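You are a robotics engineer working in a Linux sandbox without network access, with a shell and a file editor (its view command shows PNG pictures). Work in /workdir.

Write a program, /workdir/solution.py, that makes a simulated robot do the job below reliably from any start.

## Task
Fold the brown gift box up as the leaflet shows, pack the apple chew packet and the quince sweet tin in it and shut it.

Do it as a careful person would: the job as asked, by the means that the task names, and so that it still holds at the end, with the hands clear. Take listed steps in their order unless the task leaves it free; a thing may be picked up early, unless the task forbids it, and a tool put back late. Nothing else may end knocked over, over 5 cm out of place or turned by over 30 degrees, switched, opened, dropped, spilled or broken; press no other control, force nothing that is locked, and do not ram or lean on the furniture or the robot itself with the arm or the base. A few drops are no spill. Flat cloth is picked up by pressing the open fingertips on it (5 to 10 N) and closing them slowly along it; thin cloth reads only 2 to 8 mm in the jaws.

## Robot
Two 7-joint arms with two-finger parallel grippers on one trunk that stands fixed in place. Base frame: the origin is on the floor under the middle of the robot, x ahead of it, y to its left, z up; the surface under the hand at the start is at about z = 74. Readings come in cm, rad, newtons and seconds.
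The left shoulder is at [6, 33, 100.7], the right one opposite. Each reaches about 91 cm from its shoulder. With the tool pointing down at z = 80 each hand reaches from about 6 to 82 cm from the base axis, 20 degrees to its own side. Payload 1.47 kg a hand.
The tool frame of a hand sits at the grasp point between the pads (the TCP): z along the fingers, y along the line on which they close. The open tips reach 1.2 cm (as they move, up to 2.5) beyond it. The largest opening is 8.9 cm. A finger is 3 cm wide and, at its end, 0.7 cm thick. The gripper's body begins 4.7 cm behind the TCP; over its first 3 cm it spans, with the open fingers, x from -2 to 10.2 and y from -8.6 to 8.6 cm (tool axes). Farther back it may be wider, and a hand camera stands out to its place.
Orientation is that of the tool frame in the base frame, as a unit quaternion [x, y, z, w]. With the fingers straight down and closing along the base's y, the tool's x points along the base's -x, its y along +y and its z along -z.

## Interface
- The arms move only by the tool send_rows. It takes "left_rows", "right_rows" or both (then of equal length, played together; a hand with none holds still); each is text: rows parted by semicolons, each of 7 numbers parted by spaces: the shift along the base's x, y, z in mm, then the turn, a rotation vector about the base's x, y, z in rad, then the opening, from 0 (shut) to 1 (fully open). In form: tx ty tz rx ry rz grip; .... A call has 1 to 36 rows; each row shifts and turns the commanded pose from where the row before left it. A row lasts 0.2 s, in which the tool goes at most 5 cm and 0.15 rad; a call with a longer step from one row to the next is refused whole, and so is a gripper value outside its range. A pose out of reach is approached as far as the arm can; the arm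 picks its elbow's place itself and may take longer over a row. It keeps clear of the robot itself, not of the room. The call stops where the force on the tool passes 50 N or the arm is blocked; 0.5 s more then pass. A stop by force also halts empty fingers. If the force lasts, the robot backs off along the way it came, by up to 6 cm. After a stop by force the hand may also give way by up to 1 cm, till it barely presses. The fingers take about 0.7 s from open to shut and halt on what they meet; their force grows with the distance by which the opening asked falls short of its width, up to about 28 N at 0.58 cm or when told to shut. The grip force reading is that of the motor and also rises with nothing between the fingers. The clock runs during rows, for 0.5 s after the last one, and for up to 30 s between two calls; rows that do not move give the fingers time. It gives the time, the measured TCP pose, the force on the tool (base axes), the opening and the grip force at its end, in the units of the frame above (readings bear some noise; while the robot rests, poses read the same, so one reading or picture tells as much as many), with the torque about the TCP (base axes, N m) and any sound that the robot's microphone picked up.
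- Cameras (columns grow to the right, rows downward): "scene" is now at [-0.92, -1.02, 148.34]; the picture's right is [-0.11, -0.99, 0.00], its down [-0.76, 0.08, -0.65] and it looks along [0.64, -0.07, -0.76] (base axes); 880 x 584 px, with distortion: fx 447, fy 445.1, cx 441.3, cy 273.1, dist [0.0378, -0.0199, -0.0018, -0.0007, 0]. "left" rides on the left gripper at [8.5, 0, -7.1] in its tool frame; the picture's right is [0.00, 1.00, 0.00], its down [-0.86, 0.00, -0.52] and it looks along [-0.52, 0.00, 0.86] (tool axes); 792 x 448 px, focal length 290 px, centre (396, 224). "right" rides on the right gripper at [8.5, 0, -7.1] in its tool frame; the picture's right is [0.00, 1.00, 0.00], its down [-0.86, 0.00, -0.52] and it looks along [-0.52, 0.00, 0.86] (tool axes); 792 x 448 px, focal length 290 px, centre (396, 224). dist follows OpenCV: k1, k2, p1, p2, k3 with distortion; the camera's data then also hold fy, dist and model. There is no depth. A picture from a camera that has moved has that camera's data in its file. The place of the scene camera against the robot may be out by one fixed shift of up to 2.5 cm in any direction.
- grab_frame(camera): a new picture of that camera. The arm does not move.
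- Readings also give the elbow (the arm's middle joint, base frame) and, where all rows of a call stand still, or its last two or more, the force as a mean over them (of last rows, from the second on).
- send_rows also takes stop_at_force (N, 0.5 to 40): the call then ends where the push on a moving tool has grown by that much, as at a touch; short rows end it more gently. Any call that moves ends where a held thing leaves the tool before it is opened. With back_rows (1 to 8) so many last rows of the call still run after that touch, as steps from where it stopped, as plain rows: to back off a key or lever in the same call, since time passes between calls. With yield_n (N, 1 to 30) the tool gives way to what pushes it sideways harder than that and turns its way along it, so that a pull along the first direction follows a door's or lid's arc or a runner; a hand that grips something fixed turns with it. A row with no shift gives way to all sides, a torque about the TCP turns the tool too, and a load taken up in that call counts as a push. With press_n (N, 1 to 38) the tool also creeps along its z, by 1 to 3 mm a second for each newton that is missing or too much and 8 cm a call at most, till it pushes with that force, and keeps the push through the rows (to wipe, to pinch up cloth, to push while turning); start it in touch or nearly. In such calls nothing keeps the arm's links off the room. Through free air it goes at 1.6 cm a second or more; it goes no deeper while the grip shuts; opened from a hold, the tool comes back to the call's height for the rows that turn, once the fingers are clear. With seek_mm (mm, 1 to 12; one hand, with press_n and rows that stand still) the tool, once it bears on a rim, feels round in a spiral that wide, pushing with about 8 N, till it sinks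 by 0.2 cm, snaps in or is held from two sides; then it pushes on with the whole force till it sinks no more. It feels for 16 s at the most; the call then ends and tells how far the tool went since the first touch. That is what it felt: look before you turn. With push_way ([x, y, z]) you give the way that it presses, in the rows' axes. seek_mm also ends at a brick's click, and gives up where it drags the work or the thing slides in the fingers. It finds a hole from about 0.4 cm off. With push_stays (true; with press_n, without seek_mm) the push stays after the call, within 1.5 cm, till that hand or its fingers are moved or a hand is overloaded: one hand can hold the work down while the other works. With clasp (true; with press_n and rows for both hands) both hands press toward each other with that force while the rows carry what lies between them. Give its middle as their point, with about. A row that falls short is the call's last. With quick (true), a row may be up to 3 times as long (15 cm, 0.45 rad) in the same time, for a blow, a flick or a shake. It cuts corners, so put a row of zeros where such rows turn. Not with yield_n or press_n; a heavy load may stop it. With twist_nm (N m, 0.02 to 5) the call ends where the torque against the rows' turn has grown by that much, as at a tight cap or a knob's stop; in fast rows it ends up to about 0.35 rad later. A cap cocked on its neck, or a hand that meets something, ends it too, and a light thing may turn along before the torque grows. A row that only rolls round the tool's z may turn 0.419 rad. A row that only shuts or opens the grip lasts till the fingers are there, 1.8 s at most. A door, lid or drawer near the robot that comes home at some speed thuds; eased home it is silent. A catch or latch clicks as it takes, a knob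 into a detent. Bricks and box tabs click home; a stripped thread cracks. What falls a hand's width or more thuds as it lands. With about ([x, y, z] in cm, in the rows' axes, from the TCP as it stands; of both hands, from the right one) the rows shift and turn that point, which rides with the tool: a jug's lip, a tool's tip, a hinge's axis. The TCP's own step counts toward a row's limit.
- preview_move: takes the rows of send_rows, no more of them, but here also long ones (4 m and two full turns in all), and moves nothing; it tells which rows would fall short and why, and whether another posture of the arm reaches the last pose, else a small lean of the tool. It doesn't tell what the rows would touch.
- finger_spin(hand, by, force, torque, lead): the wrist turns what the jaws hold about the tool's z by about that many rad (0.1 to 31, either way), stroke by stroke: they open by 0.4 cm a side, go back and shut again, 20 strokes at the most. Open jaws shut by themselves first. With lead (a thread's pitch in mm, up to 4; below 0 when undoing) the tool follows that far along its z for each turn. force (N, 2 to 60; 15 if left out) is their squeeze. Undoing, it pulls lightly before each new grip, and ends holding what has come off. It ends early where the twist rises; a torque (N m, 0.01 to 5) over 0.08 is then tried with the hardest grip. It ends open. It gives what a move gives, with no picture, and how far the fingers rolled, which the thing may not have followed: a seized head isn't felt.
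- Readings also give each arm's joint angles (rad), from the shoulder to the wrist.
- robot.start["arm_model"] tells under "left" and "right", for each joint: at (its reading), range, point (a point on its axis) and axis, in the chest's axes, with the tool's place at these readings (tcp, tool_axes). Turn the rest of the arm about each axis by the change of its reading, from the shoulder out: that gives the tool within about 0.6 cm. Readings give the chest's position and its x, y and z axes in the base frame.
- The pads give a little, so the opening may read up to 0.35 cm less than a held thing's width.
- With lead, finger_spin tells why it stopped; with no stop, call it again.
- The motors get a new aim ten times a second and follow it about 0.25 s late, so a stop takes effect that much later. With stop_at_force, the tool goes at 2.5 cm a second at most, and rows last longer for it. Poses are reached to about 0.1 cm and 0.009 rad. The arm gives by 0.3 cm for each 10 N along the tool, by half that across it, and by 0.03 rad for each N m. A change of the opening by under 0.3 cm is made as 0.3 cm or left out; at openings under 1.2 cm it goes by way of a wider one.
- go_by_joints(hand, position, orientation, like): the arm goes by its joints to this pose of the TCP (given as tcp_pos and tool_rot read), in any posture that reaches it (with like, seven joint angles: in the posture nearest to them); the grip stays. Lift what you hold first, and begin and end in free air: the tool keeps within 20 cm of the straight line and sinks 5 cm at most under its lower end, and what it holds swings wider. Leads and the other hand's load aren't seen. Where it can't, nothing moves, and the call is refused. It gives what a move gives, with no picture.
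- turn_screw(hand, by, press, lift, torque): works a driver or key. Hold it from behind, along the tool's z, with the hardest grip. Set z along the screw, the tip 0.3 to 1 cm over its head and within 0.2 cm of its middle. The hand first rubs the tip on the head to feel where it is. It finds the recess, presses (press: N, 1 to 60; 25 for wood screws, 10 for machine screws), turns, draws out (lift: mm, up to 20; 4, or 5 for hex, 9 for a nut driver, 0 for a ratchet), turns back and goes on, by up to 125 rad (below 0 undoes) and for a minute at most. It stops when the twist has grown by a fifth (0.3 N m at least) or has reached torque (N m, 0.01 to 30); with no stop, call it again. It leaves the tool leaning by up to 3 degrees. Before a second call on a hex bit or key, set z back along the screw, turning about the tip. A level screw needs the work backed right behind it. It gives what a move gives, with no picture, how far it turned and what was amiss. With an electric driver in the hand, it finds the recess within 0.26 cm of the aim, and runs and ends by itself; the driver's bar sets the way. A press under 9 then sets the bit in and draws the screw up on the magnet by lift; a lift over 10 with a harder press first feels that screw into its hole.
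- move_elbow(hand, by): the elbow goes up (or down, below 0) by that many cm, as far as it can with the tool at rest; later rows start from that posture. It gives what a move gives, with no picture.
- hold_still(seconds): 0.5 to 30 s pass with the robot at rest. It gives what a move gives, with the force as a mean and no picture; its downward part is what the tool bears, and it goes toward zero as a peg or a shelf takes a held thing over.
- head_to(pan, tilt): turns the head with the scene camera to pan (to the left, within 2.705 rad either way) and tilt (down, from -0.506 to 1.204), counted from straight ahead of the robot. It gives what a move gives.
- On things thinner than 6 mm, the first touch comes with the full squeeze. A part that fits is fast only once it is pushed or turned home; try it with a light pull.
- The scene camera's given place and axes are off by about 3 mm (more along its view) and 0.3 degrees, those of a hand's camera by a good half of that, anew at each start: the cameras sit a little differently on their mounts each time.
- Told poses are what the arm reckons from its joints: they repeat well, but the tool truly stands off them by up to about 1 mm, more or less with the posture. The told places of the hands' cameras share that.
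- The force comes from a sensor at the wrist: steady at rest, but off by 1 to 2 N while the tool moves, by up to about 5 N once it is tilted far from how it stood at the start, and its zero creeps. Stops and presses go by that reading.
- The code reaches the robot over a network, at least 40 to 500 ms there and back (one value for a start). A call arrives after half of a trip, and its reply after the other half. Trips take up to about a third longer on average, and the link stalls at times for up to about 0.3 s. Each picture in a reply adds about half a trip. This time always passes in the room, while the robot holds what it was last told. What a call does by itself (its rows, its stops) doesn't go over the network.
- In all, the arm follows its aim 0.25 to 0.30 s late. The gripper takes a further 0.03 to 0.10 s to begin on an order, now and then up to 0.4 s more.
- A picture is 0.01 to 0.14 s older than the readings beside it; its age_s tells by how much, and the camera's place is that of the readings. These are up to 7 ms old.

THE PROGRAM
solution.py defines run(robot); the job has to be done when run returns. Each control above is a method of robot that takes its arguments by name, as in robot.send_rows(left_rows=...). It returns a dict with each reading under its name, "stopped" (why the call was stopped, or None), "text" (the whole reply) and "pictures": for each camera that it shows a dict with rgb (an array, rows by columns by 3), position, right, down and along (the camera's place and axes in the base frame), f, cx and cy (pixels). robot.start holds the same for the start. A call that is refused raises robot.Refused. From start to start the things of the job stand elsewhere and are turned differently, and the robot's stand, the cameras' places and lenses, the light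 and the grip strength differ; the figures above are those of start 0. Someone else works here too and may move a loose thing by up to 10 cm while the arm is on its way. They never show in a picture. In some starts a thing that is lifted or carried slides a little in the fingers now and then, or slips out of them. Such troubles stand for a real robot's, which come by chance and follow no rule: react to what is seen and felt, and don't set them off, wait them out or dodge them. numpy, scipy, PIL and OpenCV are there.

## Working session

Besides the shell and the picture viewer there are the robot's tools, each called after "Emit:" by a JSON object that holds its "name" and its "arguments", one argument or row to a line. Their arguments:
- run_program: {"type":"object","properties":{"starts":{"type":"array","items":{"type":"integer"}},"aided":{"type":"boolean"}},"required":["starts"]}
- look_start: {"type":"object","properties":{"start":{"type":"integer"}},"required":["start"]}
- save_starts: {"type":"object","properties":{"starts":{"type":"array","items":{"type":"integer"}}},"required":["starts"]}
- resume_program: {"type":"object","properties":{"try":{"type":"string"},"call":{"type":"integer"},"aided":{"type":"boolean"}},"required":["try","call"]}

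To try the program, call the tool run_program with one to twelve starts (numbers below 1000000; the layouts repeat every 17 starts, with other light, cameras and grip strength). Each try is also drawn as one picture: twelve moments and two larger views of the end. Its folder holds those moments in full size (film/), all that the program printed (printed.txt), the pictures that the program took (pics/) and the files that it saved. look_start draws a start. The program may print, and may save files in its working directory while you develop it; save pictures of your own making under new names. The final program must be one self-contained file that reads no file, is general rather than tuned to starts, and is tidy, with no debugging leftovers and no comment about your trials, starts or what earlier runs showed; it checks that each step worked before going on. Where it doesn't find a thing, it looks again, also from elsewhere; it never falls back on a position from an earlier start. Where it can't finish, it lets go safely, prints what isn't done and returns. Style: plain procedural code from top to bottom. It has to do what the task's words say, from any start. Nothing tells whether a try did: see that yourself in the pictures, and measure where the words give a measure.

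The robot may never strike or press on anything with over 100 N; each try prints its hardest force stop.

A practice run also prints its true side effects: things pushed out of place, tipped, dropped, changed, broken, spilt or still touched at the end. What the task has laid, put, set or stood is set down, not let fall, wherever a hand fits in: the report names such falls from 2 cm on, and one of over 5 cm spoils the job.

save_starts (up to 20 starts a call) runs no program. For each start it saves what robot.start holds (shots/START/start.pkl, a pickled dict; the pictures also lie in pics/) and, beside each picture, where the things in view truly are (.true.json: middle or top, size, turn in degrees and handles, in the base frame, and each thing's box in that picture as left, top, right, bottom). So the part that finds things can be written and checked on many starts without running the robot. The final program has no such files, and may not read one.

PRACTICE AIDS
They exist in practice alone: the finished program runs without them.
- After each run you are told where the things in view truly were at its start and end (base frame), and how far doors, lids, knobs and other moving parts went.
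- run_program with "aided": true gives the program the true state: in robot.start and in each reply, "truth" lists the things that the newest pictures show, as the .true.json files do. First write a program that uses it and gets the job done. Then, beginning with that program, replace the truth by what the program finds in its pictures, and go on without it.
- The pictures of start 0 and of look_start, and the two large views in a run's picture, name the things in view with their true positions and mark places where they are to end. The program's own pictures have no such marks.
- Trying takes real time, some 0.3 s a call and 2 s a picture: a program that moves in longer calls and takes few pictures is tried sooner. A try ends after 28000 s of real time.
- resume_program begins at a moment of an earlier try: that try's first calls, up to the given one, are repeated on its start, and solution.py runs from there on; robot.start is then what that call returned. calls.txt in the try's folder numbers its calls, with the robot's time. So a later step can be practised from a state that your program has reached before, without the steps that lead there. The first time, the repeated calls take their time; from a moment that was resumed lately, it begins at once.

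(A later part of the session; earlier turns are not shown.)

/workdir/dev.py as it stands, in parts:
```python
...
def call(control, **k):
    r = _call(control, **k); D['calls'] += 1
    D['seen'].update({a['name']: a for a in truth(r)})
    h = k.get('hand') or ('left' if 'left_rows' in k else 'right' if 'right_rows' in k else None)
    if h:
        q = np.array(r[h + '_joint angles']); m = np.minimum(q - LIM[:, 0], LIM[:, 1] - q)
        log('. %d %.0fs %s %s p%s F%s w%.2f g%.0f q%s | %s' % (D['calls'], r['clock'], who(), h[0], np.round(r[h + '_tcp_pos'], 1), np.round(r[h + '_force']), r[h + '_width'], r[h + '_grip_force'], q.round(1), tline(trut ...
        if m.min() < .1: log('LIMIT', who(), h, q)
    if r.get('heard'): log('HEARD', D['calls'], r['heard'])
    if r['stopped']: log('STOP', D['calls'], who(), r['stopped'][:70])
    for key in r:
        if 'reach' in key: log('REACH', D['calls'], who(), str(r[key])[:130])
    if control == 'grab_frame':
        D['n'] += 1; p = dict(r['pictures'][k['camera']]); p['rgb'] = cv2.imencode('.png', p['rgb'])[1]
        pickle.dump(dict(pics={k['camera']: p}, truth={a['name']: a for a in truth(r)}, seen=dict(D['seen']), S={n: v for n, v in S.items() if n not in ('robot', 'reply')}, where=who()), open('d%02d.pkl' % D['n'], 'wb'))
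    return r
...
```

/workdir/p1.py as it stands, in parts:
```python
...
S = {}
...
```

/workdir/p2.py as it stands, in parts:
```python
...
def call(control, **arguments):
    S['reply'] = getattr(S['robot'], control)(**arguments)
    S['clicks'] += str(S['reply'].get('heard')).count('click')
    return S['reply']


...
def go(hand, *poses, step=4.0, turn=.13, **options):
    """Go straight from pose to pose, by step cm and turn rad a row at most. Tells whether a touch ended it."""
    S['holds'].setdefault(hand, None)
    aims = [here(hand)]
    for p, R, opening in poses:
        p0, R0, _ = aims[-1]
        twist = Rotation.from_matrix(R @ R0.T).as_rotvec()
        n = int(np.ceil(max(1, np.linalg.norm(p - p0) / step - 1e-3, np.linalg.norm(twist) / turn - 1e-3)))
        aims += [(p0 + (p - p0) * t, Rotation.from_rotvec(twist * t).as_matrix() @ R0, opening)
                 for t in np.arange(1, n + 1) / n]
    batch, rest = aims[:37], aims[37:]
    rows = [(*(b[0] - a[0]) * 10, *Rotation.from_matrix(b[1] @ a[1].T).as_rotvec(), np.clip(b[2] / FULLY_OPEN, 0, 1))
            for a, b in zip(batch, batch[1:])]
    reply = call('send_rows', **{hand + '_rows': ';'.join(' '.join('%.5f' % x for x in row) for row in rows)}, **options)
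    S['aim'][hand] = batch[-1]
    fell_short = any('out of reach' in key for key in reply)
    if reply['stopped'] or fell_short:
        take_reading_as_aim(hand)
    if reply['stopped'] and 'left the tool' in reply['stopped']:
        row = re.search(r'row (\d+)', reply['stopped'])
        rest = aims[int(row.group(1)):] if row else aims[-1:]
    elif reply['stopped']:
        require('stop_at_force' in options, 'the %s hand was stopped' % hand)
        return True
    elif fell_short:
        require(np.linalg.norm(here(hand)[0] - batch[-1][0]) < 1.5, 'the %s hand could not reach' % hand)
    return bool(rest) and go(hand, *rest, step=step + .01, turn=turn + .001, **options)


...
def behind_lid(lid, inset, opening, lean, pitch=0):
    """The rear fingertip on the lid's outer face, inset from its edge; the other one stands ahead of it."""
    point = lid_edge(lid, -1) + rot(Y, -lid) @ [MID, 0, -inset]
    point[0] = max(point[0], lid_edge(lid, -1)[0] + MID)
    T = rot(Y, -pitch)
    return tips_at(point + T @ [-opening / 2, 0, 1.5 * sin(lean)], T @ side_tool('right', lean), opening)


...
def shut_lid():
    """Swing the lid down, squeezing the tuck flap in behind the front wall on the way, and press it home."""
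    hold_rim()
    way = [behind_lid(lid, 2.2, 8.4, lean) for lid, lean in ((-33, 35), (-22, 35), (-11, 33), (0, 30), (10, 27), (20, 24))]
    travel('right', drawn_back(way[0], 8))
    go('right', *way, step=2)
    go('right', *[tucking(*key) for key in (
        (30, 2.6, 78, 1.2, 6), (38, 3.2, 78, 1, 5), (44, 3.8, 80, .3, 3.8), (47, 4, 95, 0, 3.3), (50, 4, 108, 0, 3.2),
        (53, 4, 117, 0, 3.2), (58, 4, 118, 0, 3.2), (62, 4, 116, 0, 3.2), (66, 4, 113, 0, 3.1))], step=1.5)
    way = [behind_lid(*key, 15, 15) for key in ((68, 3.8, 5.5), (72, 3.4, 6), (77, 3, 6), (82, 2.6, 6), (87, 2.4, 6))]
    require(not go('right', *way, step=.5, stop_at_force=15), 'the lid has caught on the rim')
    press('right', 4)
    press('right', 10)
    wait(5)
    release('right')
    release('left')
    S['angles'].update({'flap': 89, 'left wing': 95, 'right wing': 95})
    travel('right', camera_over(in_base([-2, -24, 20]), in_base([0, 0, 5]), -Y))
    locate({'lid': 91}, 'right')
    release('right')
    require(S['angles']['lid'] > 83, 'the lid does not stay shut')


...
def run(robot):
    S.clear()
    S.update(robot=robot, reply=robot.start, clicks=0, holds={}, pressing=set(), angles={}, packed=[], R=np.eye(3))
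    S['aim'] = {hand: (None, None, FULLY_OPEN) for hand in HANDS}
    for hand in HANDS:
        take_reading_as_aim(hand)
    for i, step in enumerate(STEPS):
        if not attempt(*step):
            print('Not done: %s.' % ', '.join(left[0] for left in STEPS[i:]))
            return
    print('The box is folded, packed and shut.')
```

```bash
cd /workdir && for k in 101 105 108 112; do grep -v '^\. ' runs/028_start$k/log.txt | cut -c1-330; done; cut -c1-170 runs/028_start101/log.txt | grep '^\. '; cat runs/028_start101/calls.txt | cut -c1-100 | head -20
```

```text
STEP finding the box call 0 0s
ITEM d2 apple (array([ 65.95, -39.86,  74.  ]), 1) ([65.4, -36.3, 74.9], -179.0)
ITEM d2 quinc (array([67.62, 38.03, 74.  ]), 6) ([67.7, 38.2, 74.9], 6.0)
SURVEY ['55.00,-6.86,-0.2 q81', '55.20,-6.74,0.0 q163', '55.00,-6.68,-0.2 q147', '54.98,-5.94,-0.2 q150', '55.20,-6.88,-0.2 q116', '54.99,-5.94,-0.2 q153'] [55.1  -6.78 74.  ] -0.18000000000000005 40.300000000000146 [ 0.12 -0.84  0.91] 55.2,-6.9,0
STEP finding the box call 0 0s
ITEM d2 apple (array([ 74.63, -37.72,  74.  ]), 87) ([74.2, -37.3, 74.9], -94.0)
ITEM d2 quinc (array([68.13, 39.1 , 74.  ]), 131) ([68.0, 39.0, 74.9], -49.0)
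SURVEY ['58.60,4.40,-4.0 q141', '58.54,4.94,-4.2 q155', '58.54,4.54,-4.2 q128', '59.16,3.54,-3.6 q175', '58.54,4.66,-4.4 q100', '59.06,3.52,-3.8 q170'] [58.54  4.6  74.  ] -4.289999999999999 45.100000000000215 [-0.6   1.69  0.32] 58.5,4.5,-4
STEP finding the box call 0 0s
ITEM d2 apple (array([ 64.58, -31.57,  74.  ]), 45) ([64.2, -31.6, 74.9], -135.0)
ITEM d2 quinc (array([65.29, 37.93, 74.  ]), 23) ([64.9, 38.0, 74.9], 23.0)
SURVEY ['54.06,8.26,11.8 q134', '53.80,8.26,11.8 q164', '53.66,8.34,11.8 q113', '54.35,9.88,12.0 q144', '53.66,8.26,11.8 q127', '54.33,9.86,12.0 q147'] [53.66  8.3  74.  ] 11.82 40.50000000000015 [-0.71 -1.4  -0.33] 53.7,8.3,12
STEP finding the box call 0 0s
ITEM d2 apple (array([ 65.26, -38.38,  74.  ]), 99) ([65.4, -37.4, 74.9], -80.0)
ITEM d2 quinc (array([63.03, 34.05, 74.  ]), 84) ([62.9, 34.0, 74.9], 84.0)
SURVEY ['54.14,-2.12,4.4 q173', '54.20,-1.34,4.2 q141', '53.94,-1.98,4.2 q127', '55.64,-3.10,4.4 q120', '54.48,-1.66,4.0 q113', '55.40,-3.06,4.4 q127'] [54.21 -1.82 74.  ] 4.11 40.00000000000014 [-1.3   1.52 -0.4 ] 54.3,-1.8,5
. 2 6s go_elbow_up<survey l p[52.  15.  99.5] F[1. 1. 0.] w8.88 g0 q[ 1.  -0.3 -0.6  2.5 -0.6  0.4  0.9] | 55.2,-6.9,0
. 3 11s go_elbow_up<survey r p[ 52.  -15.   99.5] F[ 0. -0.  0.] w8.88 g0 q[ 1.  -0.3 -0.6  2.5 -0.6  0.4  0.9] | 55.2,-6.9,0
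. 6 28s travel<park<release<survey l p[48.1 30.  98. ] F[0. 0. 0.] w8.88 g0 q[ 1.5 -0.9 -1.3  2.2 -0.5  1.2 -1.1] | 55.2,-6.9,0
. 7 31s go_elbow_up<park<release<survey l p[48. 30. 98.] F[0. 0. 0.] w8.88 g0 q[ 0.2 -0.2 -0.3  2.2  0.3  1.2 -1.8] | 55.2,-6.9,0
. 8 36s travel<survey r p[54.9 -6.7 97. ] F[ 0. -0. -0.] w8.88 g0 q[ 1.1  0.4 -0.7  1.7  0.3  1.2 -1.8] | 55.2,-6.9,0
. 11 45s travel<survey r p[54.9 -6.8 97. ] F[0. 0. 0.] w8.88 g0 q[ 1.5  0.7 -1.3  1.6  0.6  1.3  1.1] | 55.2,-6.9,0
1 1.3 s head_to
2 6.0 s go_by_joints
3 11.2 s go_by_joints
4 11.4 s grab_frame
5 11.8 s grab_frame
6 28.3 s send_rows
7 30.7 s go_by_joints
8 35.7 s send_rows
9 36.0 s grab_frame
10 36.4 s grab_frame
11 44.7 s send_rows
12 45.0 s grab_frame
13 45.4 s grab_frame
```

```bash
cd /workdir && python - <<'EOF'
s = open('main.py').read()
s = s.replace("""    S['reply'] = getattr(S['robot'], control)(**arguments)
    S['clicks'] += str(S['reply'].get('heard')).count('click')
    return S['reply']
""", """    reply = getattr(S['robot'], control)(**arguments)
    S['readings'].update(reply)
    S['clicks'] += str(reply.get('heard')).count('click')
    return reply
""")
s = s.replace("S['reply']", "S['readings']").replace("reply=robot.start, clicks=0, holds={}, pressing=set(), angles={}, packed=[], R=np.eye(3))", "readings=dict(robot.start), clicks=0, holds={}, pressing=set(), angles={}, packed=[])")
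s = s.replace("""    reply = call('send_rows', **{hand + '_rows': ';'.join(' '.join('%.5f' % x for x in row) for row in rows)}, **options)
""", """    options[hand + '_rows'] = ';'.join(' '.join('%.5f' % x for x in row) for row in rows)
    reply = call('send_rows', **options)
""")
s = s.replace("""    way = [behind_lid(lid, 2.2, 8.4, lean) for lid, lean in ((-33, 35), (-22, 35), (-11, 33), (0, 30), (10, 27), (20, 24))]
""", """    way = [behind_lid(lid, 2.2, 8.4, lean)
           for lid, lean in ((-33, 35), (-22, 35), (-11, 33), (0, 30), (10, 27), (20, 24))]
""")
open('main.py', 'w').write(s)
d = open('dev.py').read()
d = d.replace("S['reply']", "S['readings']").replace("('robot', 'reply')", "('robot', 'readings')")
open('dev.py', 'w').write(d)
EOF
grep -n "S\['R'\]" main.py | head -12; rm p1.py p2.py; cat main.py dev.py > solution.py; python -c "import runpy; runpy.run_path('main.py')"
```

```text
283:    return S['C'] + S['R'] @ point
288:    return in_base(point - R[:, 2] * tip_reach(opening)), S['R'] @ R, opening
306:    return pose[0] + S['R'] @ [u, v, z], pose[1], pose[2]
319:    T, point = rot(S['R'] @ axis, degrees), in_base(point)
467:    C, R, support = fit_box(pic, S['C'], S['R'], 1.8, 4)
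468:    far = fit_box(pic, S['C'], S['R'], 13, 20)
474:    shift, turn = C - S['C'], heading(S['R'].T @ R[:, 0])
476:    S['C'], S['R'] = S['C'] + gain * shift, rot(Z, gain * turn) @ S['R']
506:        S['C'], S['R'], support = max((fit_box(pic, np.array([x, 0, TABLE]), np.eye(3), 17, 40) for pic in pics),
522:        C, R, near_support = fit_box(near, S['C'], S['R'], 3, 5)
528:    S['C'], S['R'], S['scene error'] = mean[:3], rot(Z, mean[6]), (T, mean[:3] - T @ mean[3:6])
545:    u, _, z = S['R'].T @ (here(hand)[0] - in_base(FRONT_CREASE))
```

Emit:
{"name": "run_program", "arguments": {
  "starts": [101,105,108,112],
  "aided": true
}}

```text
start 101: the program ran to its end; ended at 1066 s after 420 calls; force stops 0; side effects: none; picture: runs/029_start101/film.png
truly, at the start (base frame, cm): brown gift box middle [55.2, -6.9, 74.1], turned -90.0 degrees; apple chew packet middle [65.4, -36.3, 74.9], turned -179.0 degrees; brown gift box inside top [55.6, -6.9, 74.3], turned -90.0 degrees; quince sweet tin middle [67.7, 38.2, 74.9], turned 6.0 degrees; brown gift box right inner wall middle [55.1, -25.5, 74.1], turned to 0.0 degrees (shut 90.0, open 0.0); brown gift box right wall top middle [55.1, -22.2, 74.1], turned to 0.0 degrees (shut 90.0, open 0.0); brown gift box right outer wall middle [55.1, -18.8, 74.1], turned to -0.0 degrees (shut 90.0, open 0.0); brown gift box right front ear middle [46.8, -17.7, 74.1], turned to -0.0 degrees (shut 90.0, open 0.0); brown gift box right back ear middle [63.5, -17.8, 74.1], turned to 0.0 degrees (shut 90.0, open 0.0); brown gift box right lid wing middle [71.9, -16.8, 74.1], turned to 0.0 degrees (shut 90.0, open 0.0); brown gift box front wall middle [46.7, -6.9, 74.1], turned to 0.0 degrees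 (shut 90.0, open 0.0); brown gift box left front ear middle [46.9, 4.0, 74.1], turned to -0.0 degrees (shut 90.0, open 0.0); brown gift box back wall middle [63.6, -6.9, 74.1], turned to -0.0 degrees (shut 90.0, open 0.0); brown gift box left inner wall middle [55.2, 11.7, 74.1], turned to 0.0 degrees (shut 90.0, open 0.0); brown gift box left wall top middle [55.2, 8.4, 74.1], turned to 0.0 degrees (shut 90.0, open 0.0); brown gift box left outer wall middle [55.2, 5.0, 74.1], turned to -0.0 degrees (shut 90.0, open 0.0)
truly, at the end (base frame, cm): brown gift box middle [53.9, -2.7, 74.1], turned -90.0 degrees; apple chew packet middle [54.4, -2.5, 75.2], turned -90.0 degrees; brown gift box inside top [54.3, -2.7, 74.3], turned -90.0 degrees; quince sweet tin middle [54.3, -2.5, 77.0], turned -90.0 degrees; brown gift box right wall top middle [53.9, -11.3, 80.3], turned to 87.8 degrees (shut 90.0, open 0.0); brown gift box right front ear middle [50.9, -11.3, 77.1], turned to 89.5 degrees (shut 90.0, open 0.0); brown gift box right outer wall middle [53.9, -11.6, 77.2], turned to 89.5 degrees (shut 90.0, open 0.0); brown gift box right inner wall middle [53.9, -10.9, 77.3], turned to 91.5 degrees (shut 90.0, open 0.0); brown gift box right lid wing middle [54.0, -10.1, 77.8], turned to 98.7 degrees (shut 90.0, open 0.0); brown gift box left wall top middle [54.0, 5.8, 80.2], turned to 92.8 degrees (shut 90.0, open 0.0); brown gift box left front ear middle [50.9, 5.8, 77.1], turned to 89.5 degrees (shut 90.0, open 0.0); brown gift box left outer wall middle [54.0, 6.1, 77.2], turned to 89.6 degrees (shut 90.0, open 0.0); brown gift box left inner wall middle [54.0, 5.4, 77.2], turned to 86.5 degrees (shut 90.0, open 0.0); brown gift box left lid wing middle [54.1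, 4.7, 77.8], turned to 96.0 degrees (shut 90.0, open 0.0); brown gift box lid middle [54.0, -2.7, 80.0], turned to 91.5 degrees (shut 90.0, open 0.0); brown gift box left back ear middle [56.9, 5.8, 77.0], turned to 89.5 degrees (shut 90.0, open 0.0)
truly, parts that move: brown gift box right inner wall turns from 90 (shut) to 0 (open) degrees: 0 at the start, 0 to 119.1 on the way, 91.5 at the end; brown gift box right wall top turns from 90 (shut) to 0 (open) degrees: 0 at the start, -0.2 to 94 on the way, 87.8 at the end; brown gift box right outer wall turns from 90 (shut) to 0 (open) degrees: -0 at the start, -0.3 to 90.5 on the way, 89.5 at the end; brown gift box right front ear turns from 90 (shut) to 0 (open) degrees: -0 at the start, -0 to 142.1 on the way, 89.5 at the end; brown gift box right back ear turns from 90 (shut) to 0 (open) degrees: 0 at the start, -16.1 to 141.8 on the way, 89.5 at the end; brown gift box right lid wing turns from 90 (shut) to 0 (open) degrees: 0 at the start, 0 to 168.4 on the way, 98.7 at the end; brown gift box front wall turns from 90 (shut) to 0 (open) degrees: 0 at the start, 0 to 127.7 on the way, 89.4 at the end; brown gift box left front ear turns from 90 (shut) to 0 (open) degrees: -0 at the start, -0 to 141 on the way, 89.5 at the end
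While shutting the lid: the lid does not stay shut.
While shutting the lid: the lid does not stay shut.
While shutting the lid: the lid does not stay shut.
While shutting the lid: the lid does not stay shut.
While shutting the lid: the lid does not stay shut.
Not done: shutting the lid.

start 105: the program ran to its end; ended at 1016 s after 408 calls; force stops 0; side effects: none; picture: runs/029_start105/film.png
truly, at the start (base frame, cm): brown gift box middle [58.5, 4.5, 74.1], turned -94.0 degrees; apple chew packet middle [74.2, -37.3, 74.9], turned -94.0 degrees; brown gift box inside top [58.9, 4.4, 74.3], turned -94.0 degrees; quince sweet tin middle [68.0, 39.0, 74.9], turned -49.0 degrees; brown gift box left front ear middle [51.0, 15.9, 74.1], turned to -0.0 degrees (shut 90.0, open 0.0); brown gift box left wall top middle [59.6, 19.7, 74.1], turned to 0.0 degrees (shut 90.0, open 0.0); brown gift box front wall middle [50.1, 5.1, 74.1], turned to 0.0 degrees (shut 90.0, open 0.0); brown gift box left inner wall middle [59.8, 23.0, 74.1], turned to 0.0 degrees (shut 90.0, open 0.0); brown gift box left outer wall middle [59.4, 16.3, 74.1], turned to -0.0 degrees (shut 90.0, open 0.0); brown gift box left back ear middle [67.6, 14.7, 74.1], turned to 0.0 degrees (shut 90.0, open 0.0); brown gift box right front ear middle [49.5, -5.8, 74.1], turned to -0.0 degrees (shut 90.0, open 0.0)
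truly, at the end (base frame, cm): brown gift box middle [54.1, -1.2, 74.1], turned -91.0 degrees; apple chew packet middle [54.7, -1.0, 75.2], turned -91.0 degrees; brown gift box inside top [54.5, -1.2, 74.3], turned -91.0 degrees; quince sweet tin middle [54.6, -0.6, 77.0], turned -91.0 degrees; brown gift box right wall top middle [54.0, -9.7, 80.3], turned to 89.7 degrees (shut 90.0, open 0.0); brown gift box right front ear middle [50.9, -9.7, 77.1], turned to 89.5 degrees (shut 90.0, open 0.0); brown gift box right outer wall middle [54.0, -10.0, 77.2], turned to 89.5 degrees (shut 90.0, open 0.0); brown gift box left wall top middle [54.2, 7.3, 80.2], turned to 92.9 degrees (shut 90.0, open 0.0); brown gift box right inner wall middle [54.0, -9.3, 77.3], turned to 89.6 degrees (shut 90.0, open 0.0); brown gift box right lid wing middle [54.1, -8.6, 77.8], turned to 98.8 degrees (shut 90.0, open 0.0); brown gift box left front ear middle [51.1, 7.3, 77.1], turned to 89.5 degrees (shut 90.0, open 0.0); brown gift box left outer wall middle [54.2, 7.7, 77.2], turned to 89.6 degrees (shut 90.0, open 0.0); brown gift box left inner wall middle [54.2, 6.9, 77.2], turned to 86.5 degrees (shut 90.0, open 0.0); brown gift box left lid wing middle [54.3, 6.3, 77.8], turned to 96.0 degrees (shut 90.0, open 0.0); brown gift box left back ear middle [57.1, 7.3, 77.0], turned to 89.5 degrees (shut 90.0, open 0.0); brown gift box lid middle [54.1, -1.2, 80.0], turned to 91.5 degrees (shut 90.0, open 0.0)
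truly, parts that move: brown gift box left front ear turns from 90 (shut) to 0 (open) degrees: -0 at the start, -0 to 141 on the way, 89.5 at the end; brown gift box left wall top turns from 90 (shut) to 0 (open) degrees: 0 at the start, -0.2 to 99.3 on the way, 92.9 at the end; brown gift box front wall turns from 90 (shut) to 0 (open) degrees: 0 at the start, 0 to 127.8 on the way, 89.4 at the end; brown gift box left inner wall turns from 90 (shut) to 0 (open) degrees: 0 at the start, 0 to 108.5 on the way, 86.5 at the end; brown gift box left outer wall turns from 90 (shut) to 0 (open) degrees: -0 at the start, -0 to 90.5 on the way, 89.6 at the end; brown gift box left back ear turns from 90 (shut) to 0 (open) degrees: 0 at the start, -17.1 to 139.6 on the way, 89.5 at the end; brown gift box right front ear turns from 90 (shut) to 0 (open) degrees: -0 at the start, -0 to 142.3 on the way, 89.5 at the end; brown gift box back wall turns from 90 (shut) to 0 (open) degrees: -0 at the start, -0.3 to 143.9 on the way, 91 at the end
While shutting the lid: the lid does not stay shut.
While shutting the lid: the lid does not stay shut.
While shutting the lid: the lid does not stay shut.
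While shutting the lid: the lid does not stay shut.
While shutting the lid: the lid does not stay shut.
Not done: shutting the lid.

start 108: the program ran to its end; ended at 234 s after 104 calls; force stops 0; side effects: none; picture: runs/029_start108/film.png
truly, at the start (base frame, cm): brown gift box middle [53.7, 8.3, 74.1], turned -78.0 degrees; apple chew packet middle [64.2, -31.6, 74.9], turned -135.0 degrees; brown gift box inside top [54.1, 8.4, 74.3], turned -78.0 degrees; quince sweet tin middle [64.9, 38.0, 74.9], turned 23.0 degrees; brown gift box right front ear middle [47.8, -4.1, 74.1], turned to -0.0 degrees (shut 90.0, open 0.0); brown gift box right inner wall middle [57.5, -9.9, 74.1], turned to 0.0 degrees (shut 90.0, open 0.0); brown gift box right wall top middle [56.8, -6.7, 74.1], turned to 0.0 degrees (shut 90.0, open 0.0); brown gift box right outer wall middle [56.1, -3.4, 74.1], turned to -0.0 degrees (shut 90.0, open 0.0); brown gift box front wall middle [45.4, 6.5, 74.1], turned to 0.0 degrees (shut 90.0, open 0.0); brown gift box right back ear middle [64.1, -0.6, 74.1], turned to 0.0 degrees (shut 90.0, open 0.0); brown gift box back wall middle [62.0, 10.0, 74.1], turned to -0.0 degrees (shut 90.0, open 0.0); brown gift box left front ear middle [43.3, 17.2, 74.1], turned to -0.0 degrees (shut 90.0, open 0.0); brown gift box right lid wing middle [72.2, 2.0, 74.1], turned to 0.0 degrees (shut 90.0, open 0.0)
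truly, at the end (base frame, cm): brown gift box middle [48.4, -0.2, 74.2], turned -84.0 degrees; apple chew packet middle [64.2, -31.6, 74.9], turned -135.0 degrees; brown gift box inside top [48.8, -0.1, 74.3], turned -84.0 degrees; quince sweet tin middle [64.9, 38.0, 74.9], turned 23.0 degrees; brown gift box right inner wall middle [50.2, -18.7, 74.2], turned to -0.0 degrees (shut 90.0, open 0.0); brown gift box left inner wall middle [46.7, 18.4, 74.2], turned to 0.0 degrees (shut 90.0, open 0.0); brown gift box right wall top middle [49.9, -15.4, 74.2], turned to -0.0 degrees (shut 90.0, open 0.0); brown gift box left wall top middle [47.0, 15.1, 74.2], turned to 0.0 degrees (shut 90.0, open 0.0); brown gift box right outer wall middle [49.6, -12.0, 74.2], turned to 0.0 degrees (shut 90.0, open 0.0); brown gift box left outer wall middle [47.3, 11.7, 74.2], turned to 0.0 degrees (shut 90.0, open 0.0); brown gift box right front ear middle [41.2, -11.8, 74.2], turned to 0.0 degrees (shut 90.0, open 0.0); brown gift box left back ear middle [55.7, 11.5, 74.2], turned to 0.0 degrees (shut 90.0, open 0.0); brown gift box left front ear middle [39.1, 9.9, 74.2], turned to 0.0 degrees (shut 90.0, open 0.0); brown gift box right back ear middle [57.8, -10.2, 74.2], turned to 0.0 degrees (shut 90.0, open 0.0); brown gift box left lid wing middle [64.2, 11.3, 74.2], turned to 0.0 degrees (shut 90.0, open 0.0); brown gift box right lid wing middle [66.1, -8.4, 74.2], turned to 0.0 degrees (shut 90.0, open 0.0)
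truly, parts that move: brown gift box right front ear turns from 90 (shut) to 0 (open) degrees: -0 at the start, -0 to -0 on the way, 0 at the end; brown gift box right inner wall turns from 90 (shut) to 0 (open) degrees: 0 at the start, 0 to 0 on the way, -0 at the end; brown gift box right wall top turns from 90 (shut) to 0 (open) degrees: 0 at the start, 0 to 0 on the way, -0 at the end; brown gift box right outer wall turns from 90 (shut) to 0 (open) degrees: -0 at the start, -0 to -0 on the way, 0 at the end; brown gift box front wall turns from 90 (shut) to 0 (open) degrees: 0 at the start, 0 to 0 on the way, 0 at the end; brown gift box right back ear turns from 90 (shut) to 0 (open) degrees: 0 at the start, 0 to 0 on the way, 0 at the end; brown gift box back wall turns from 90 (shut) to 0 (open) degrees: -0 at the start, -0 to -0 on the way, -0 at the end; brown gift box left front ear turns from 90 (shut) to 0 (open) degrees: -0 at the start, -0 to -0 on the way, 0 at the end
While raising the front wall: the blank did not follow the hand.
While raising the front wall: the blank did not follow the hand.
While raising the front wall: the blank did not follow the hand.
While raising the front wall: the blank did not follow the hand.
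While raising the front wall: the blank did not follow the hand.
Not done: raising the front wall, raising the back wall, creasing the front wall, creasing the back wall, folding the right ears, folding the left ears, folding the right side wall, folding the left side wall, folding the right wing, folding the left wing, folding the tuck flap, packing the apple chew packet, packing the quince sweet tin, shutting the lid.

start 112: the program ran to its end; ended at 791 s after 293 calls; force stops 0; side effects: none; picture: runs/029_start112/film.png
truly, at the start (base frame, cm): brown gift box middle [54.3, -1.8, 74.1], turned -85.0 degrees; apple chew packet middle [65.4, -37.4, 74.9], turned -80.0 degrees; brown gift box inside top [54.7, -1.7, 74.3], turned -85.0 degrees; quince sweet tin middle [62.9, 34.0, 74.9], turned 84.0 degrees; brown gift box left front ear middle [45.1, 8.4, 74.1], turned to -0.0 degrees (shut 90.0, open 0.0); brown gift box left wall top middle [53.1, 13.5, 74.1], turned to 0.0 degrees (shut 90.0, open 0.0); brown gift box left inner wall middle [52.8, 16.8, 74.1], turned to 0.0 degrees (shut 90.0, open 0.0); brown gift box left outer wall middle [53.3, 10.1, 74.1], turned to -0.0 degrees (shut 90.0, open 0.0); brown gift box front wall middle [45.9, -2.4, 74.1], turned to 0.0 degrees (shut 90.0, open 0.0); brown gift box left back ear middle [61.7, 9.7, 74.1], turned to 0.0 degrees (shut 90.0, open 0.0); brown gift box back wall middle [62.7, -1.1, 74.1], turned to -0.0 degrees (shut 90.0, open 0.0); brown gift box left lid wing middle [70.2, 9.5, 74.1], turned to 0.0 degrees (shut 90.0, open 0.0); brown gift box right front ear middle [46.9, -13.3, 74.1], turned to -0.0 degrees (shut 90.0, open 0.0); brown gift box right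 outer wall middle [55.2, -13.6, 74.1], turned to -0.0 degrees (shut 90.0, open 0.0); brown gift box lid middle [71.0, -0.4, 74.1], turned to -0.0 degrees (shut 90.0, open 0.0)
truly, at the end (base frame, cm): brown gift box middle [54.2, -0.3, 74.1], turned -90.0 degrees; apple chew packet middle [64.8, -37.6, 74.9], turned -81.0 degrees; brown gift box inside top [54.6, -0.3, 74.3], turned -90.0 degrees; quince sweet tin middle [62.9, 34.0, 74.9], turned 84.0 degrees; brown gift box right lid wing middle [59.4, -7.7, 86.0], turned to 98.5 degrees (shut 90.0, open 0.0); brown gift box left lid wing middle [59.5, 7.1, 86.0], turned to 98.6 degrees (shut 90.0, open 0.0); brown gift box right wall top middle [54.1, -8.8, 80.3], turned to 89.7 degrees (shut 90.0, open 0.0); brown gift box left wall top middle [54.2, 8.2, 80.3], turned to 90.3 degrees (shut 90.0, open 0.0); brown gift box right front ear middle [51.1, -8.8, 77.1], turned to 89.5 degrees (shut 90.0, open 0.0); brown gift box right outer wall middle [54.1, -9.1, 77.2], turned to 89.5 degrees (shut 90.0, open 0.0); brown gift box left front ear middle [51.2, 8.3, 77.1], turned to 89.5 degrees (shut 90.0, open 0.0); brown gift box left outer wall middle [54.2, 8.6, 77.2], turned to 89.5 degrees (shut 90.0, open 0.0); brown gift box right inner wall middle [54.1, -8.4, 77.3], turned to 89.6 degrees (shut 90.0, open 0.0); brown gift box left inner wall middle [54.2, 7.9, 77.3], turned to 89.1 degrees (shut 90.0, open 0.0); brown gift box right back ear middle [57.1, -8.8, 77.0], turned to 89.5 degrees (shut 90.0, open 0.0); brown gift box left back ear middle [57.2, 8.2, 77.0], turned to 89.5 degrees (shut 90.0, open 0.0)
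truly, parts that move: brown gift box left front ear turns from 90 (shut) to 0 (open) degrees: -0 at the start, -0 to 141.8 on the way, 89.5 at the end; brown gift box left wall top turns from 90 (shut) to 0 (open) degrees: 0 at the start, -0.2 to 98.7 on the way, 90.3 at the end; brown gift box left inner wall turns from 90 (shut) to 0 (open) degrees: 0 at the start, 0 to 107.8 on the way, 89.1 at the end; brown gift box left outer wall turns from 90 (shut) to 0 (open) degrees: -0 at the start, -0 to 90.5 on the way, 89.5 at the end; brown gift box front wall turns from 90 (shut) to 0 (open) degrees: 0 at the start, 0 to 127.3 on the way, 89.7 at the end; brown gift box left back ear turns from 90 (shut) to 0 (open) degrees: 0 at the start, -16.6 to 140.6 on the way, 89.5 at the end; brown gift box back wall turns from 90 (shut) to 0 (open) degrees: -0 at the start, -0.4 to 92.8 on the way, 90.6 at the end; brown gift box left lid wing turns from 90 (shut) to 0 (open) degrees: 0 at the start, 0 to 167.4 on the way, 98.6 at the end
While packing the apple chew packet: the apple chew packet is not in the jaws.
While packing the apple chew packet: the apple chew packet is not in the jaws.
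While packing the apple chew packet: the apple chew packet is not in the jaws.
While packing the apple chew packet: the apple chew packet is not in the jaws.
While packing the apple chew packet: the apple chew packet is not in the jaws.
Not done: packing the apple chew packet, packing the quince sweet tin, shutting the lid.
```

```bash
cd /workdir; grep -v '^\. ' runs/029_start101/log.txt | cut -c1-250
```

```text
STEP finding the box call 0 0s
ITEM d2 apple None ([65.4, -36.3, 74.9], -179.0)
ITEM d2 apple (array([ 65.6, -36.4,  74. ]), 0) ([65.4, -36.3, 74.9], -179.0)
ITEM d2 quinc (array([67.63, 38.03, 74.  ]), 6) ([67.7, 38.2, 74.9], 6.0)
SURVEY ['55.00,-6.20,-0.2 q81', '55.20,-6.74,0.0 q167', '55.00,-6.68,-0.2 q148', '55.05,-5.94,-0.2 q151', '55.20,-6.94,0.0 q115', '54.99,-5.94,0.0 q151'] [55.1  -6.81 74.  ] -0.09000000000000002 40.300000000000146 [ 0.08 -0.87  0.96] 55.2,-6.9,0
STEP raising the front wall call 13 45s
LOC d7 approach<drag_to_edge<raise_front was 55.10,-6.81,-0.1 fit 55.04,-6.75,-0.3 q99 far q99 {} | 55.2,-6.9,0
LOC d8 drag_to_edge<raise_front was 55.07,-6.78,-0.2 fit 55.07,-6.78,-0.2 q82 far q82 {} | 55.2,-6.9,0
STOP 19 drag_to_edge<raise_front stopped in row 4 (right hand): the held thing left the tool; the comma
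LOC d9 drag_to_edge<raise_front was 47.90,0.00,0.0 fit 49.16,-1.60,-0.8 q87 far q87 {} | 49.4,-1.7,-2
LOC d10 drag_to_edge<raise_front was 47.90,0.00,0.0 fit 47.90,-0.46,-1.6 q91 far q91 {} | 48.2,-0.6,-1
LIMIT travel<raise_front left [ 3.06 -1.21 -2.16  2.75  0.42 -1.55 -2.  ]
LIMIT raise_front left [ 3.01 -1.18 -2.19  2.7   0.38 -1.45 -2.03]
STOP 29 travel<unload<release<raise_front stopped in row 3 (right hand): the held thing left the tool; the comma
LIMIT settle_front<raise_front left [ 2.96 -1.08 -2.09  2.73  0.47 -1.4  -2.05]
STOP 35 settle_front<raise_front stopped in row 11 (left hand): the force on the tool changed by as muc
LOC d11 raise_front<_run_code was 54.00,0.00,0.0 fit 54.14,0.06,0.0 q122 far q122 {'f': 33} | 54.2,-0.1,0 f=36
STEP raising the back wall call 45 115s
LOC d12 search_box<bring_home was 54.07,0.03,0.0 fit 54.19,0.09,-0.2 q123 far q123 {} | 54.2,-0.1,0 f=36
LOC d13 approach<raise_back was 54.13,0.06,-0.1 fit 54.13,0.06,-0.1 q86 far q86 {} | 54.2,-0.1,0 f=36
STOP 59 travel<unload<release<raise_back stopped in row 3 (left hand): the held thing left the tool; the comman
LOC d14 raise_back<_run_code was 54.13,0.06,-0.1 fit 53.93,0.20,-0.1 q117 far q117 {'b': 47, 'f': 27} | 54.1,0.0,0 rw=11 b=45
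STEP creasing the front wall call 64 163s
LOC d15 hold_front<crease_front was 54.03,0.13,-0.1 fit 53.95,0.19,-0.1 q117 far q117 {'f': 27} | 54.1,0.0,0 rw=11 b=45
LOC d16 approach<hold_front<crease_front was 53.99,0.16,-0.1 fit 53.93,0.22,-0.1 q113 far q113 {} | 54.1,0.0,0 rw=11 f=28
STOP 70 settle_front<hold_front<crease_front stopped in row 7 (left hand): the force on the tool changed by as much
LOC d17 crease_front<_run_code was 54.00,0.00,0.0 fit 53.94,0.00,0.4 q114 far q114 {'f': 75} | 54.0,-0.2,0 rw=10 b=41
STEP creasing the back wall call 80 205s
LOC d18 approach<hold_flat_side<crease_back was 53.97,0.00,0.2 fit 53.89,0.00,0.6 q110 far q110 {} | 54.0,-0.2,0 rw=10
LOC d19 crease_back<_run_code was 53.93,0.00,0.4 fit 53.73,0.00,1.2 q96 far q96 {'b': 83, 'f': 75} | 54.0,-0.2,0 lbe=-4 rw=11 rbe=-4 b=83
STEP folding the right ears call 89 236s
LOC d20 fold_ears<_run_code was 53.83,0.00,0.8 fit 53.89,-0.06,0.8 q117 far q117 {'b': 79, 'f': 73, 'rfe': 81, 'rbe': 79} | 54.1,-0.2,0 lbe=-4 rbe=83 rw=11 rfe=83
STEP folding the left ears call 101 275s
STOP 102 travel<unload<release<fold_ears stopped in row 3 (left hand): the held thing left the tool; the comman
LOC d21 approach<hold_flat_side<fold_ears was 53.86,-0.03,0.8 fit 53.98,-0.03,0.0 q127 far q127 {} | 54.1,-0.2,0 rw=11 rbe=83 rfe=83 b=79 f=71
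LOC d22 fold_ears<_run_code was 53.92,-0.03,0.4 fit 53.92,-0.03,-0.0 q110 far q110 {'b': 81, 'f': 71, 'lfe': 81, 'lbe': 75} | 54.2,-0.1,0 rbe=83 rfe=83 rw=11 lbe=80 lfe=82
STEP folding the right side wall call 122 329s
STOP 123 travel<unload<release<fold_side stopped in row 3 (right hand): the held thing left the tool; the comma
LOC d23 hold_front<fold_side was 53.92,-0.03,0.2 fit 54.04,-0.03,0.2 q136 far q136 {'f': 69} | 54.2,-0.1,0 rw=11 rfe=83 lfe=82 rbe=83 lbe=80
LOC d24 approach<hold_front<fold_side was 53.98,-0.03,0.2 fit 53.50,-0.09,2.0 q78 far q78 {} | 54.2,-0.1,0 lfe=82 f=70 lbe=80 rfe=83 b=80 rbe=83
STOP 136 settle_front<hold_front<fold_side stopped in row 9 (left hand): the force on the tool changed by as much
STOP 146 roll_side_over<fold_side stopped in row 18 (right hand): the held thing left the tool; the comm
HEARD 158 click, click
STEP folding the left side wall call 175 440s
STOP 182 roll_side_over<fold_side stopped in row 18 (left hand): the held thing left the tool; the comma
HEARD 192 click, click
STEP folding the right wing call 203 499s
LOC d25 fold_wing<_run_code was 54.00,0.00,0.0 fit 53.80,-0.26,0.0 q81 far q81 {} | 54.0,0.0,0 lt=91 li=89 lo=90 lbe=90 lfe=90 b=89 f=89 ri=90 rt=89
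LOC d26 fold_wing<_run_code was 53.90,-0.13,0.0 fit 53.84,-0.19,0.1 q75 far q75 {'rw': 95} | 54.0,-0.1,0 lt=91 li=89 lo=90 lbe=90 lfe=90 b=89 f=90 ri=90 rw=99
STEP folding the left wing call 209 518s
LOC d27 approach<hold_side<fold_wing was 53.87,-0.16,0.0 fit 53.81,-0.16,-0.2 q52 far q52 {} | 54.0,-0.1,0 lt=91 li=89 lo=90 lbe=90 lfe=90 rt=89 rw=99 rfe=90 b=89 ri=90 ro=90
LOC d28 fold_wing<_run_code was 53.84,-0.16,-0.1 fit 53.84,0.10,-0.3 q76 far q76 {} | 54.1,-0.2,0 rt=89 ri=91 ro=90 rbe=90 rfe=90 rw=99 b=89 f=90 li=89 lt=90
LOC d29 fold_wing<_run_code was 53.84,-0.03,-0.2 fit 53.84,0.17,-0.4 q75 far q75 {'lw': 97} | 54.1,-0.1,0 rt=89 ri=91 ro=90 rbe=90 rfe=90 rw=99 b=89 f=90 li=89 lw=96
STEP folding the tuck flap call 226 566s
LOC d30 fold_tuck_flap<_run_code was 53.84,0.07,-0.3 fit 53.84,-0.19,-0.0 q114 far q114 {'l': -27, 'f': 77} | 54.0,-0.2,0 rw=99 lw=96 rt=88 lt=90 rfe=90 ro=90 lfe=90 lo=90 ri=92 li=89 rbe=90 lbe=90
STEP packing the apple chew packet call 244 607s
LOC d31 search_box<bring_home was 53.84,-0.06,-0.2 fit 53.78,-0.20,0.2 q117 far q117 {} | 54.0,-0.2,0 rw=99 lw=96 rt=88 lt=90 rfe=90 ro=90 lfe=90 lo=90 ri=92 li=89 rbe=90 lbe=90
ITEM d32 apple (array([ 65.49, -36.23,  74.  ]), 1) ([65.4, -36.3, 74.9], -179.0)
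ITEM d33 apple (array([ 65.45, -36.25,  74.  ]), 1) ([65.4, -36.3, 74.9], -179.0)
LOC d34 pack<_run_code was 53.81,-0.13,0.0 fit 53.81,-0.19,0.0 q107 far q107 {} | 54.0,-0.2,0 rw=99 rt=88 ro=90 rfe=90 ri=92 rbe=90 P=68 l=-23 f=90 b=90 lw=96 lt=90
STOP 260 pack stopped in row 7 (right hand): the force on the tool changed by as muc
ITEM d35 apple (array([54.25, -0.05, 74.28]), 90) ([54.3, -0.2, 75.2], -90.0)
STEP packing the quince sweet tin call 267 657s
LOC d36 search_box<bring_home was 53.81,-0.16,0.0 fit 53.61,-0.16,0.0 q113 far q113 {} | 53.8,-0.2,0 rw=99 lw=96 rt=88 lt=90 rfe=90 ro=90 lfe=90 lo=90 ri=92 li=89 rbe=90 lbe=90
ITEM d37 quinc (array([67.63, 38.3 , 74.  ]), 6) ([67.7, 38.2, 74.9], 6.0)
ITEM d38 quinc (array([67.64, 38.27, 74.  ]), 6) ([67.7, 38.2, 74.9], 6.0)
LOC d39 pack<_run_code was 53.71,-0.16,0.0 fit 53.59,-0.30,-0.1 q101 far q101 {} | 53.8,-0.2,0 lw=96 lt=90 lo=90 li=89 lfe=90 P=68 l=-23 f=90 b=90 rw=99 rt=88 ri=92
ITEM d40 quinc (array([54.25, -0.3 , 76.08]), 90) ([54.2, -0.3, 77.0], -90.0)
STEP shutting the lid call 290 706s
LOC d41 search_box<bring_home was 53.65,-0.23,-0.0 fit 53.65,-0.17,0.3 q108 far q108 {} | 53.8,-0.2,0 rw=99 lw=96 rt=88 lt=90 rfe=90 ro=90 lfe=90 lo=90 ri=92 li=89 rbe=90 lbe=90
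LOC d42 approach<hold_rim<shut_lid was 53.65,-0.20,0.1 fit 53.65,-0.20,-0.0 q108 far q108 {} | 53.8,-0.2,0 lt=90 lo=90 li=89 lfe=90 lw=96 lbe=90 l=-23 f=90 b=90 P=67 rw=99 rt=88
LOC d43 shut_lid<_run_code was 53.65,-0.55,0.1 fit 53.85,-0.75,-0.1 q54 far q54 {'l': 77} | 53.9,-0.7,0 rt=88 rw=99 ro=90 ri=92 rfe=90 l=91 P=88 f=89 b=91 lt=93 lw=96 li=86
PRINT While shutting the lid: the lid does not stay shut.
LOC d44 search_box<bring_home was 53.75,-0.65,-0.0 fit 53.81,-0.91,0.2 q86 far q86 {} | 53.9,-0.7,0 rt=88 lt=93 rfe=90 ro=90 ri=92 rw=99 lfe=90 lo=90 li=86 lw=96 lbe=90 l=91
LOC d45 approach<hold_rim<shut_lid was 53.78,-0.78,0.1 fit 53.78,-0.92,0.3 q85 far q85 {} | 53.9,-0.7,0 lt=93 lo=90 li=86 lfe=90 lw=96 lbe=90 l=91 P=88 f=89 b=91 rw=99 rt=88
LOC d46 shut_lid<_run_code was 53.78,-1.20,0.2 fit 53.90,-1.26,0.1 q54 far q54 {'l': 77} | 53.9,-1.2,0 rt=88 rw=99 ro=90 ri=92 rfe=90 l=92 P=88 f=89 b=91 lt=93 lw=96 li=86
PRINT While shutting the lid: the lid does not stay shut.
LOC d47 search_box<bring_home was 53.84,-1.23,0.1 fit 53.84,-1.43,-0.1 q82 far q82 {} | 53.9,-1.2,0 rt=88 rfe=90 lt=93 ro=90 ri=92 rw=99 lfe=90 lo=90 li=86 lw=96 lbe=90 l=92
LOC d48 approach<hold_rim<shut_lid was 53.84,-1.33,0.0 fit 53.84,-1.39,-0.2 q83 far q83 {} | 53.9,-1.2,0 lt=93 lo=90 li=86 lfe=90 lw=96 lbe=90 l=92 P=88 b=91 f=89 rw=99 rt=88
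LOC d49 shut_lid<_run_code was 53.84,-1.71,-0.1 fit 53.96,-1.85,-0.6 q54 far q54 {'l': 77} | 53.9,-1.7,0 rt=88 rw=99 ro=90 ri=92 rfe=90 l=92 P=88 f=89 b=91 lt=93 lw=96 li=86
PRINT While shutting the lid: the lid does not stay shut.
LOC d50 search_box<bring_home was 53.90,-1.78,-0.3 fit 53.84,-1.98,-0.3 q82 far q82 {} | 53.9,-1.7,0 rt=88 rfe=90 ro=90 ri=92 rw=99 lt=93 lfe=90 lo=90 li=86 lw=96 lbe=90 l=92
LOC d51 approach<hold_rim<shut_lid was 53.87,-1.88,-0.3 fit 53.81,-2.02,-0.3 q82 far q82 {} | 53.9,-1.7,0 lt=93 lo=90 li=86 lfe=90 lbe=90 lw=96 l=92 b=91 P=88 f=89 rw=99 rt=88
LOC d52 shut_lid<_run_code was 53.84,-2.30,-0.3 fit 53.96,-2.38,-0.9 q54 far q54 {'l': 77} | 53.9,-2.3,-1 rt=88 rw=99 ro=90 ri=92 rfe=90 l=92 P=88 f=89 b=91 lt=93 lw=96 li=86
PRINT While shutting the lid: the lid does not stay shut.
LOC d53 search_box<bring_home was 53.90,-2.34,-0.6 fit 53.84,-1.88,-0.2 q81 far q81 {} | 53.9,-2.3,-1 rt=88 rfe=90 ro=90 ri=92 rw=99 lt=93 lfe=90 lo=90 li=86 lw=96 lbe=90 l=92
LOC d54 approach<hold_rim<shut_lid was 53.87,-2.11,-0.4 fit 53.81,-1.91,-0.2 q81 far q81 {} | 53.9,-2.3,-1 lt=93 lo=90 li=86 lfe=90 lbe=90 lw=96 l=92 P=88 f=89 b=91 rw=99 rt=88
LOC d55 shut_lid<_run_code was 53.84,-2.36,-0.3 fit 53.96,-2.84,-0.4 q54 far q54 {'l': 77} | 53.9,-2.7,0 rt=88 rw=99 ro=90 rfe=90 ri=92 l=92 P=88 f=89 b=91 lt=93 lw=96 li=86
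PRINT While shutting the lid: the lid does not stay shut.
PRINT Not done: shutting the lid.
```

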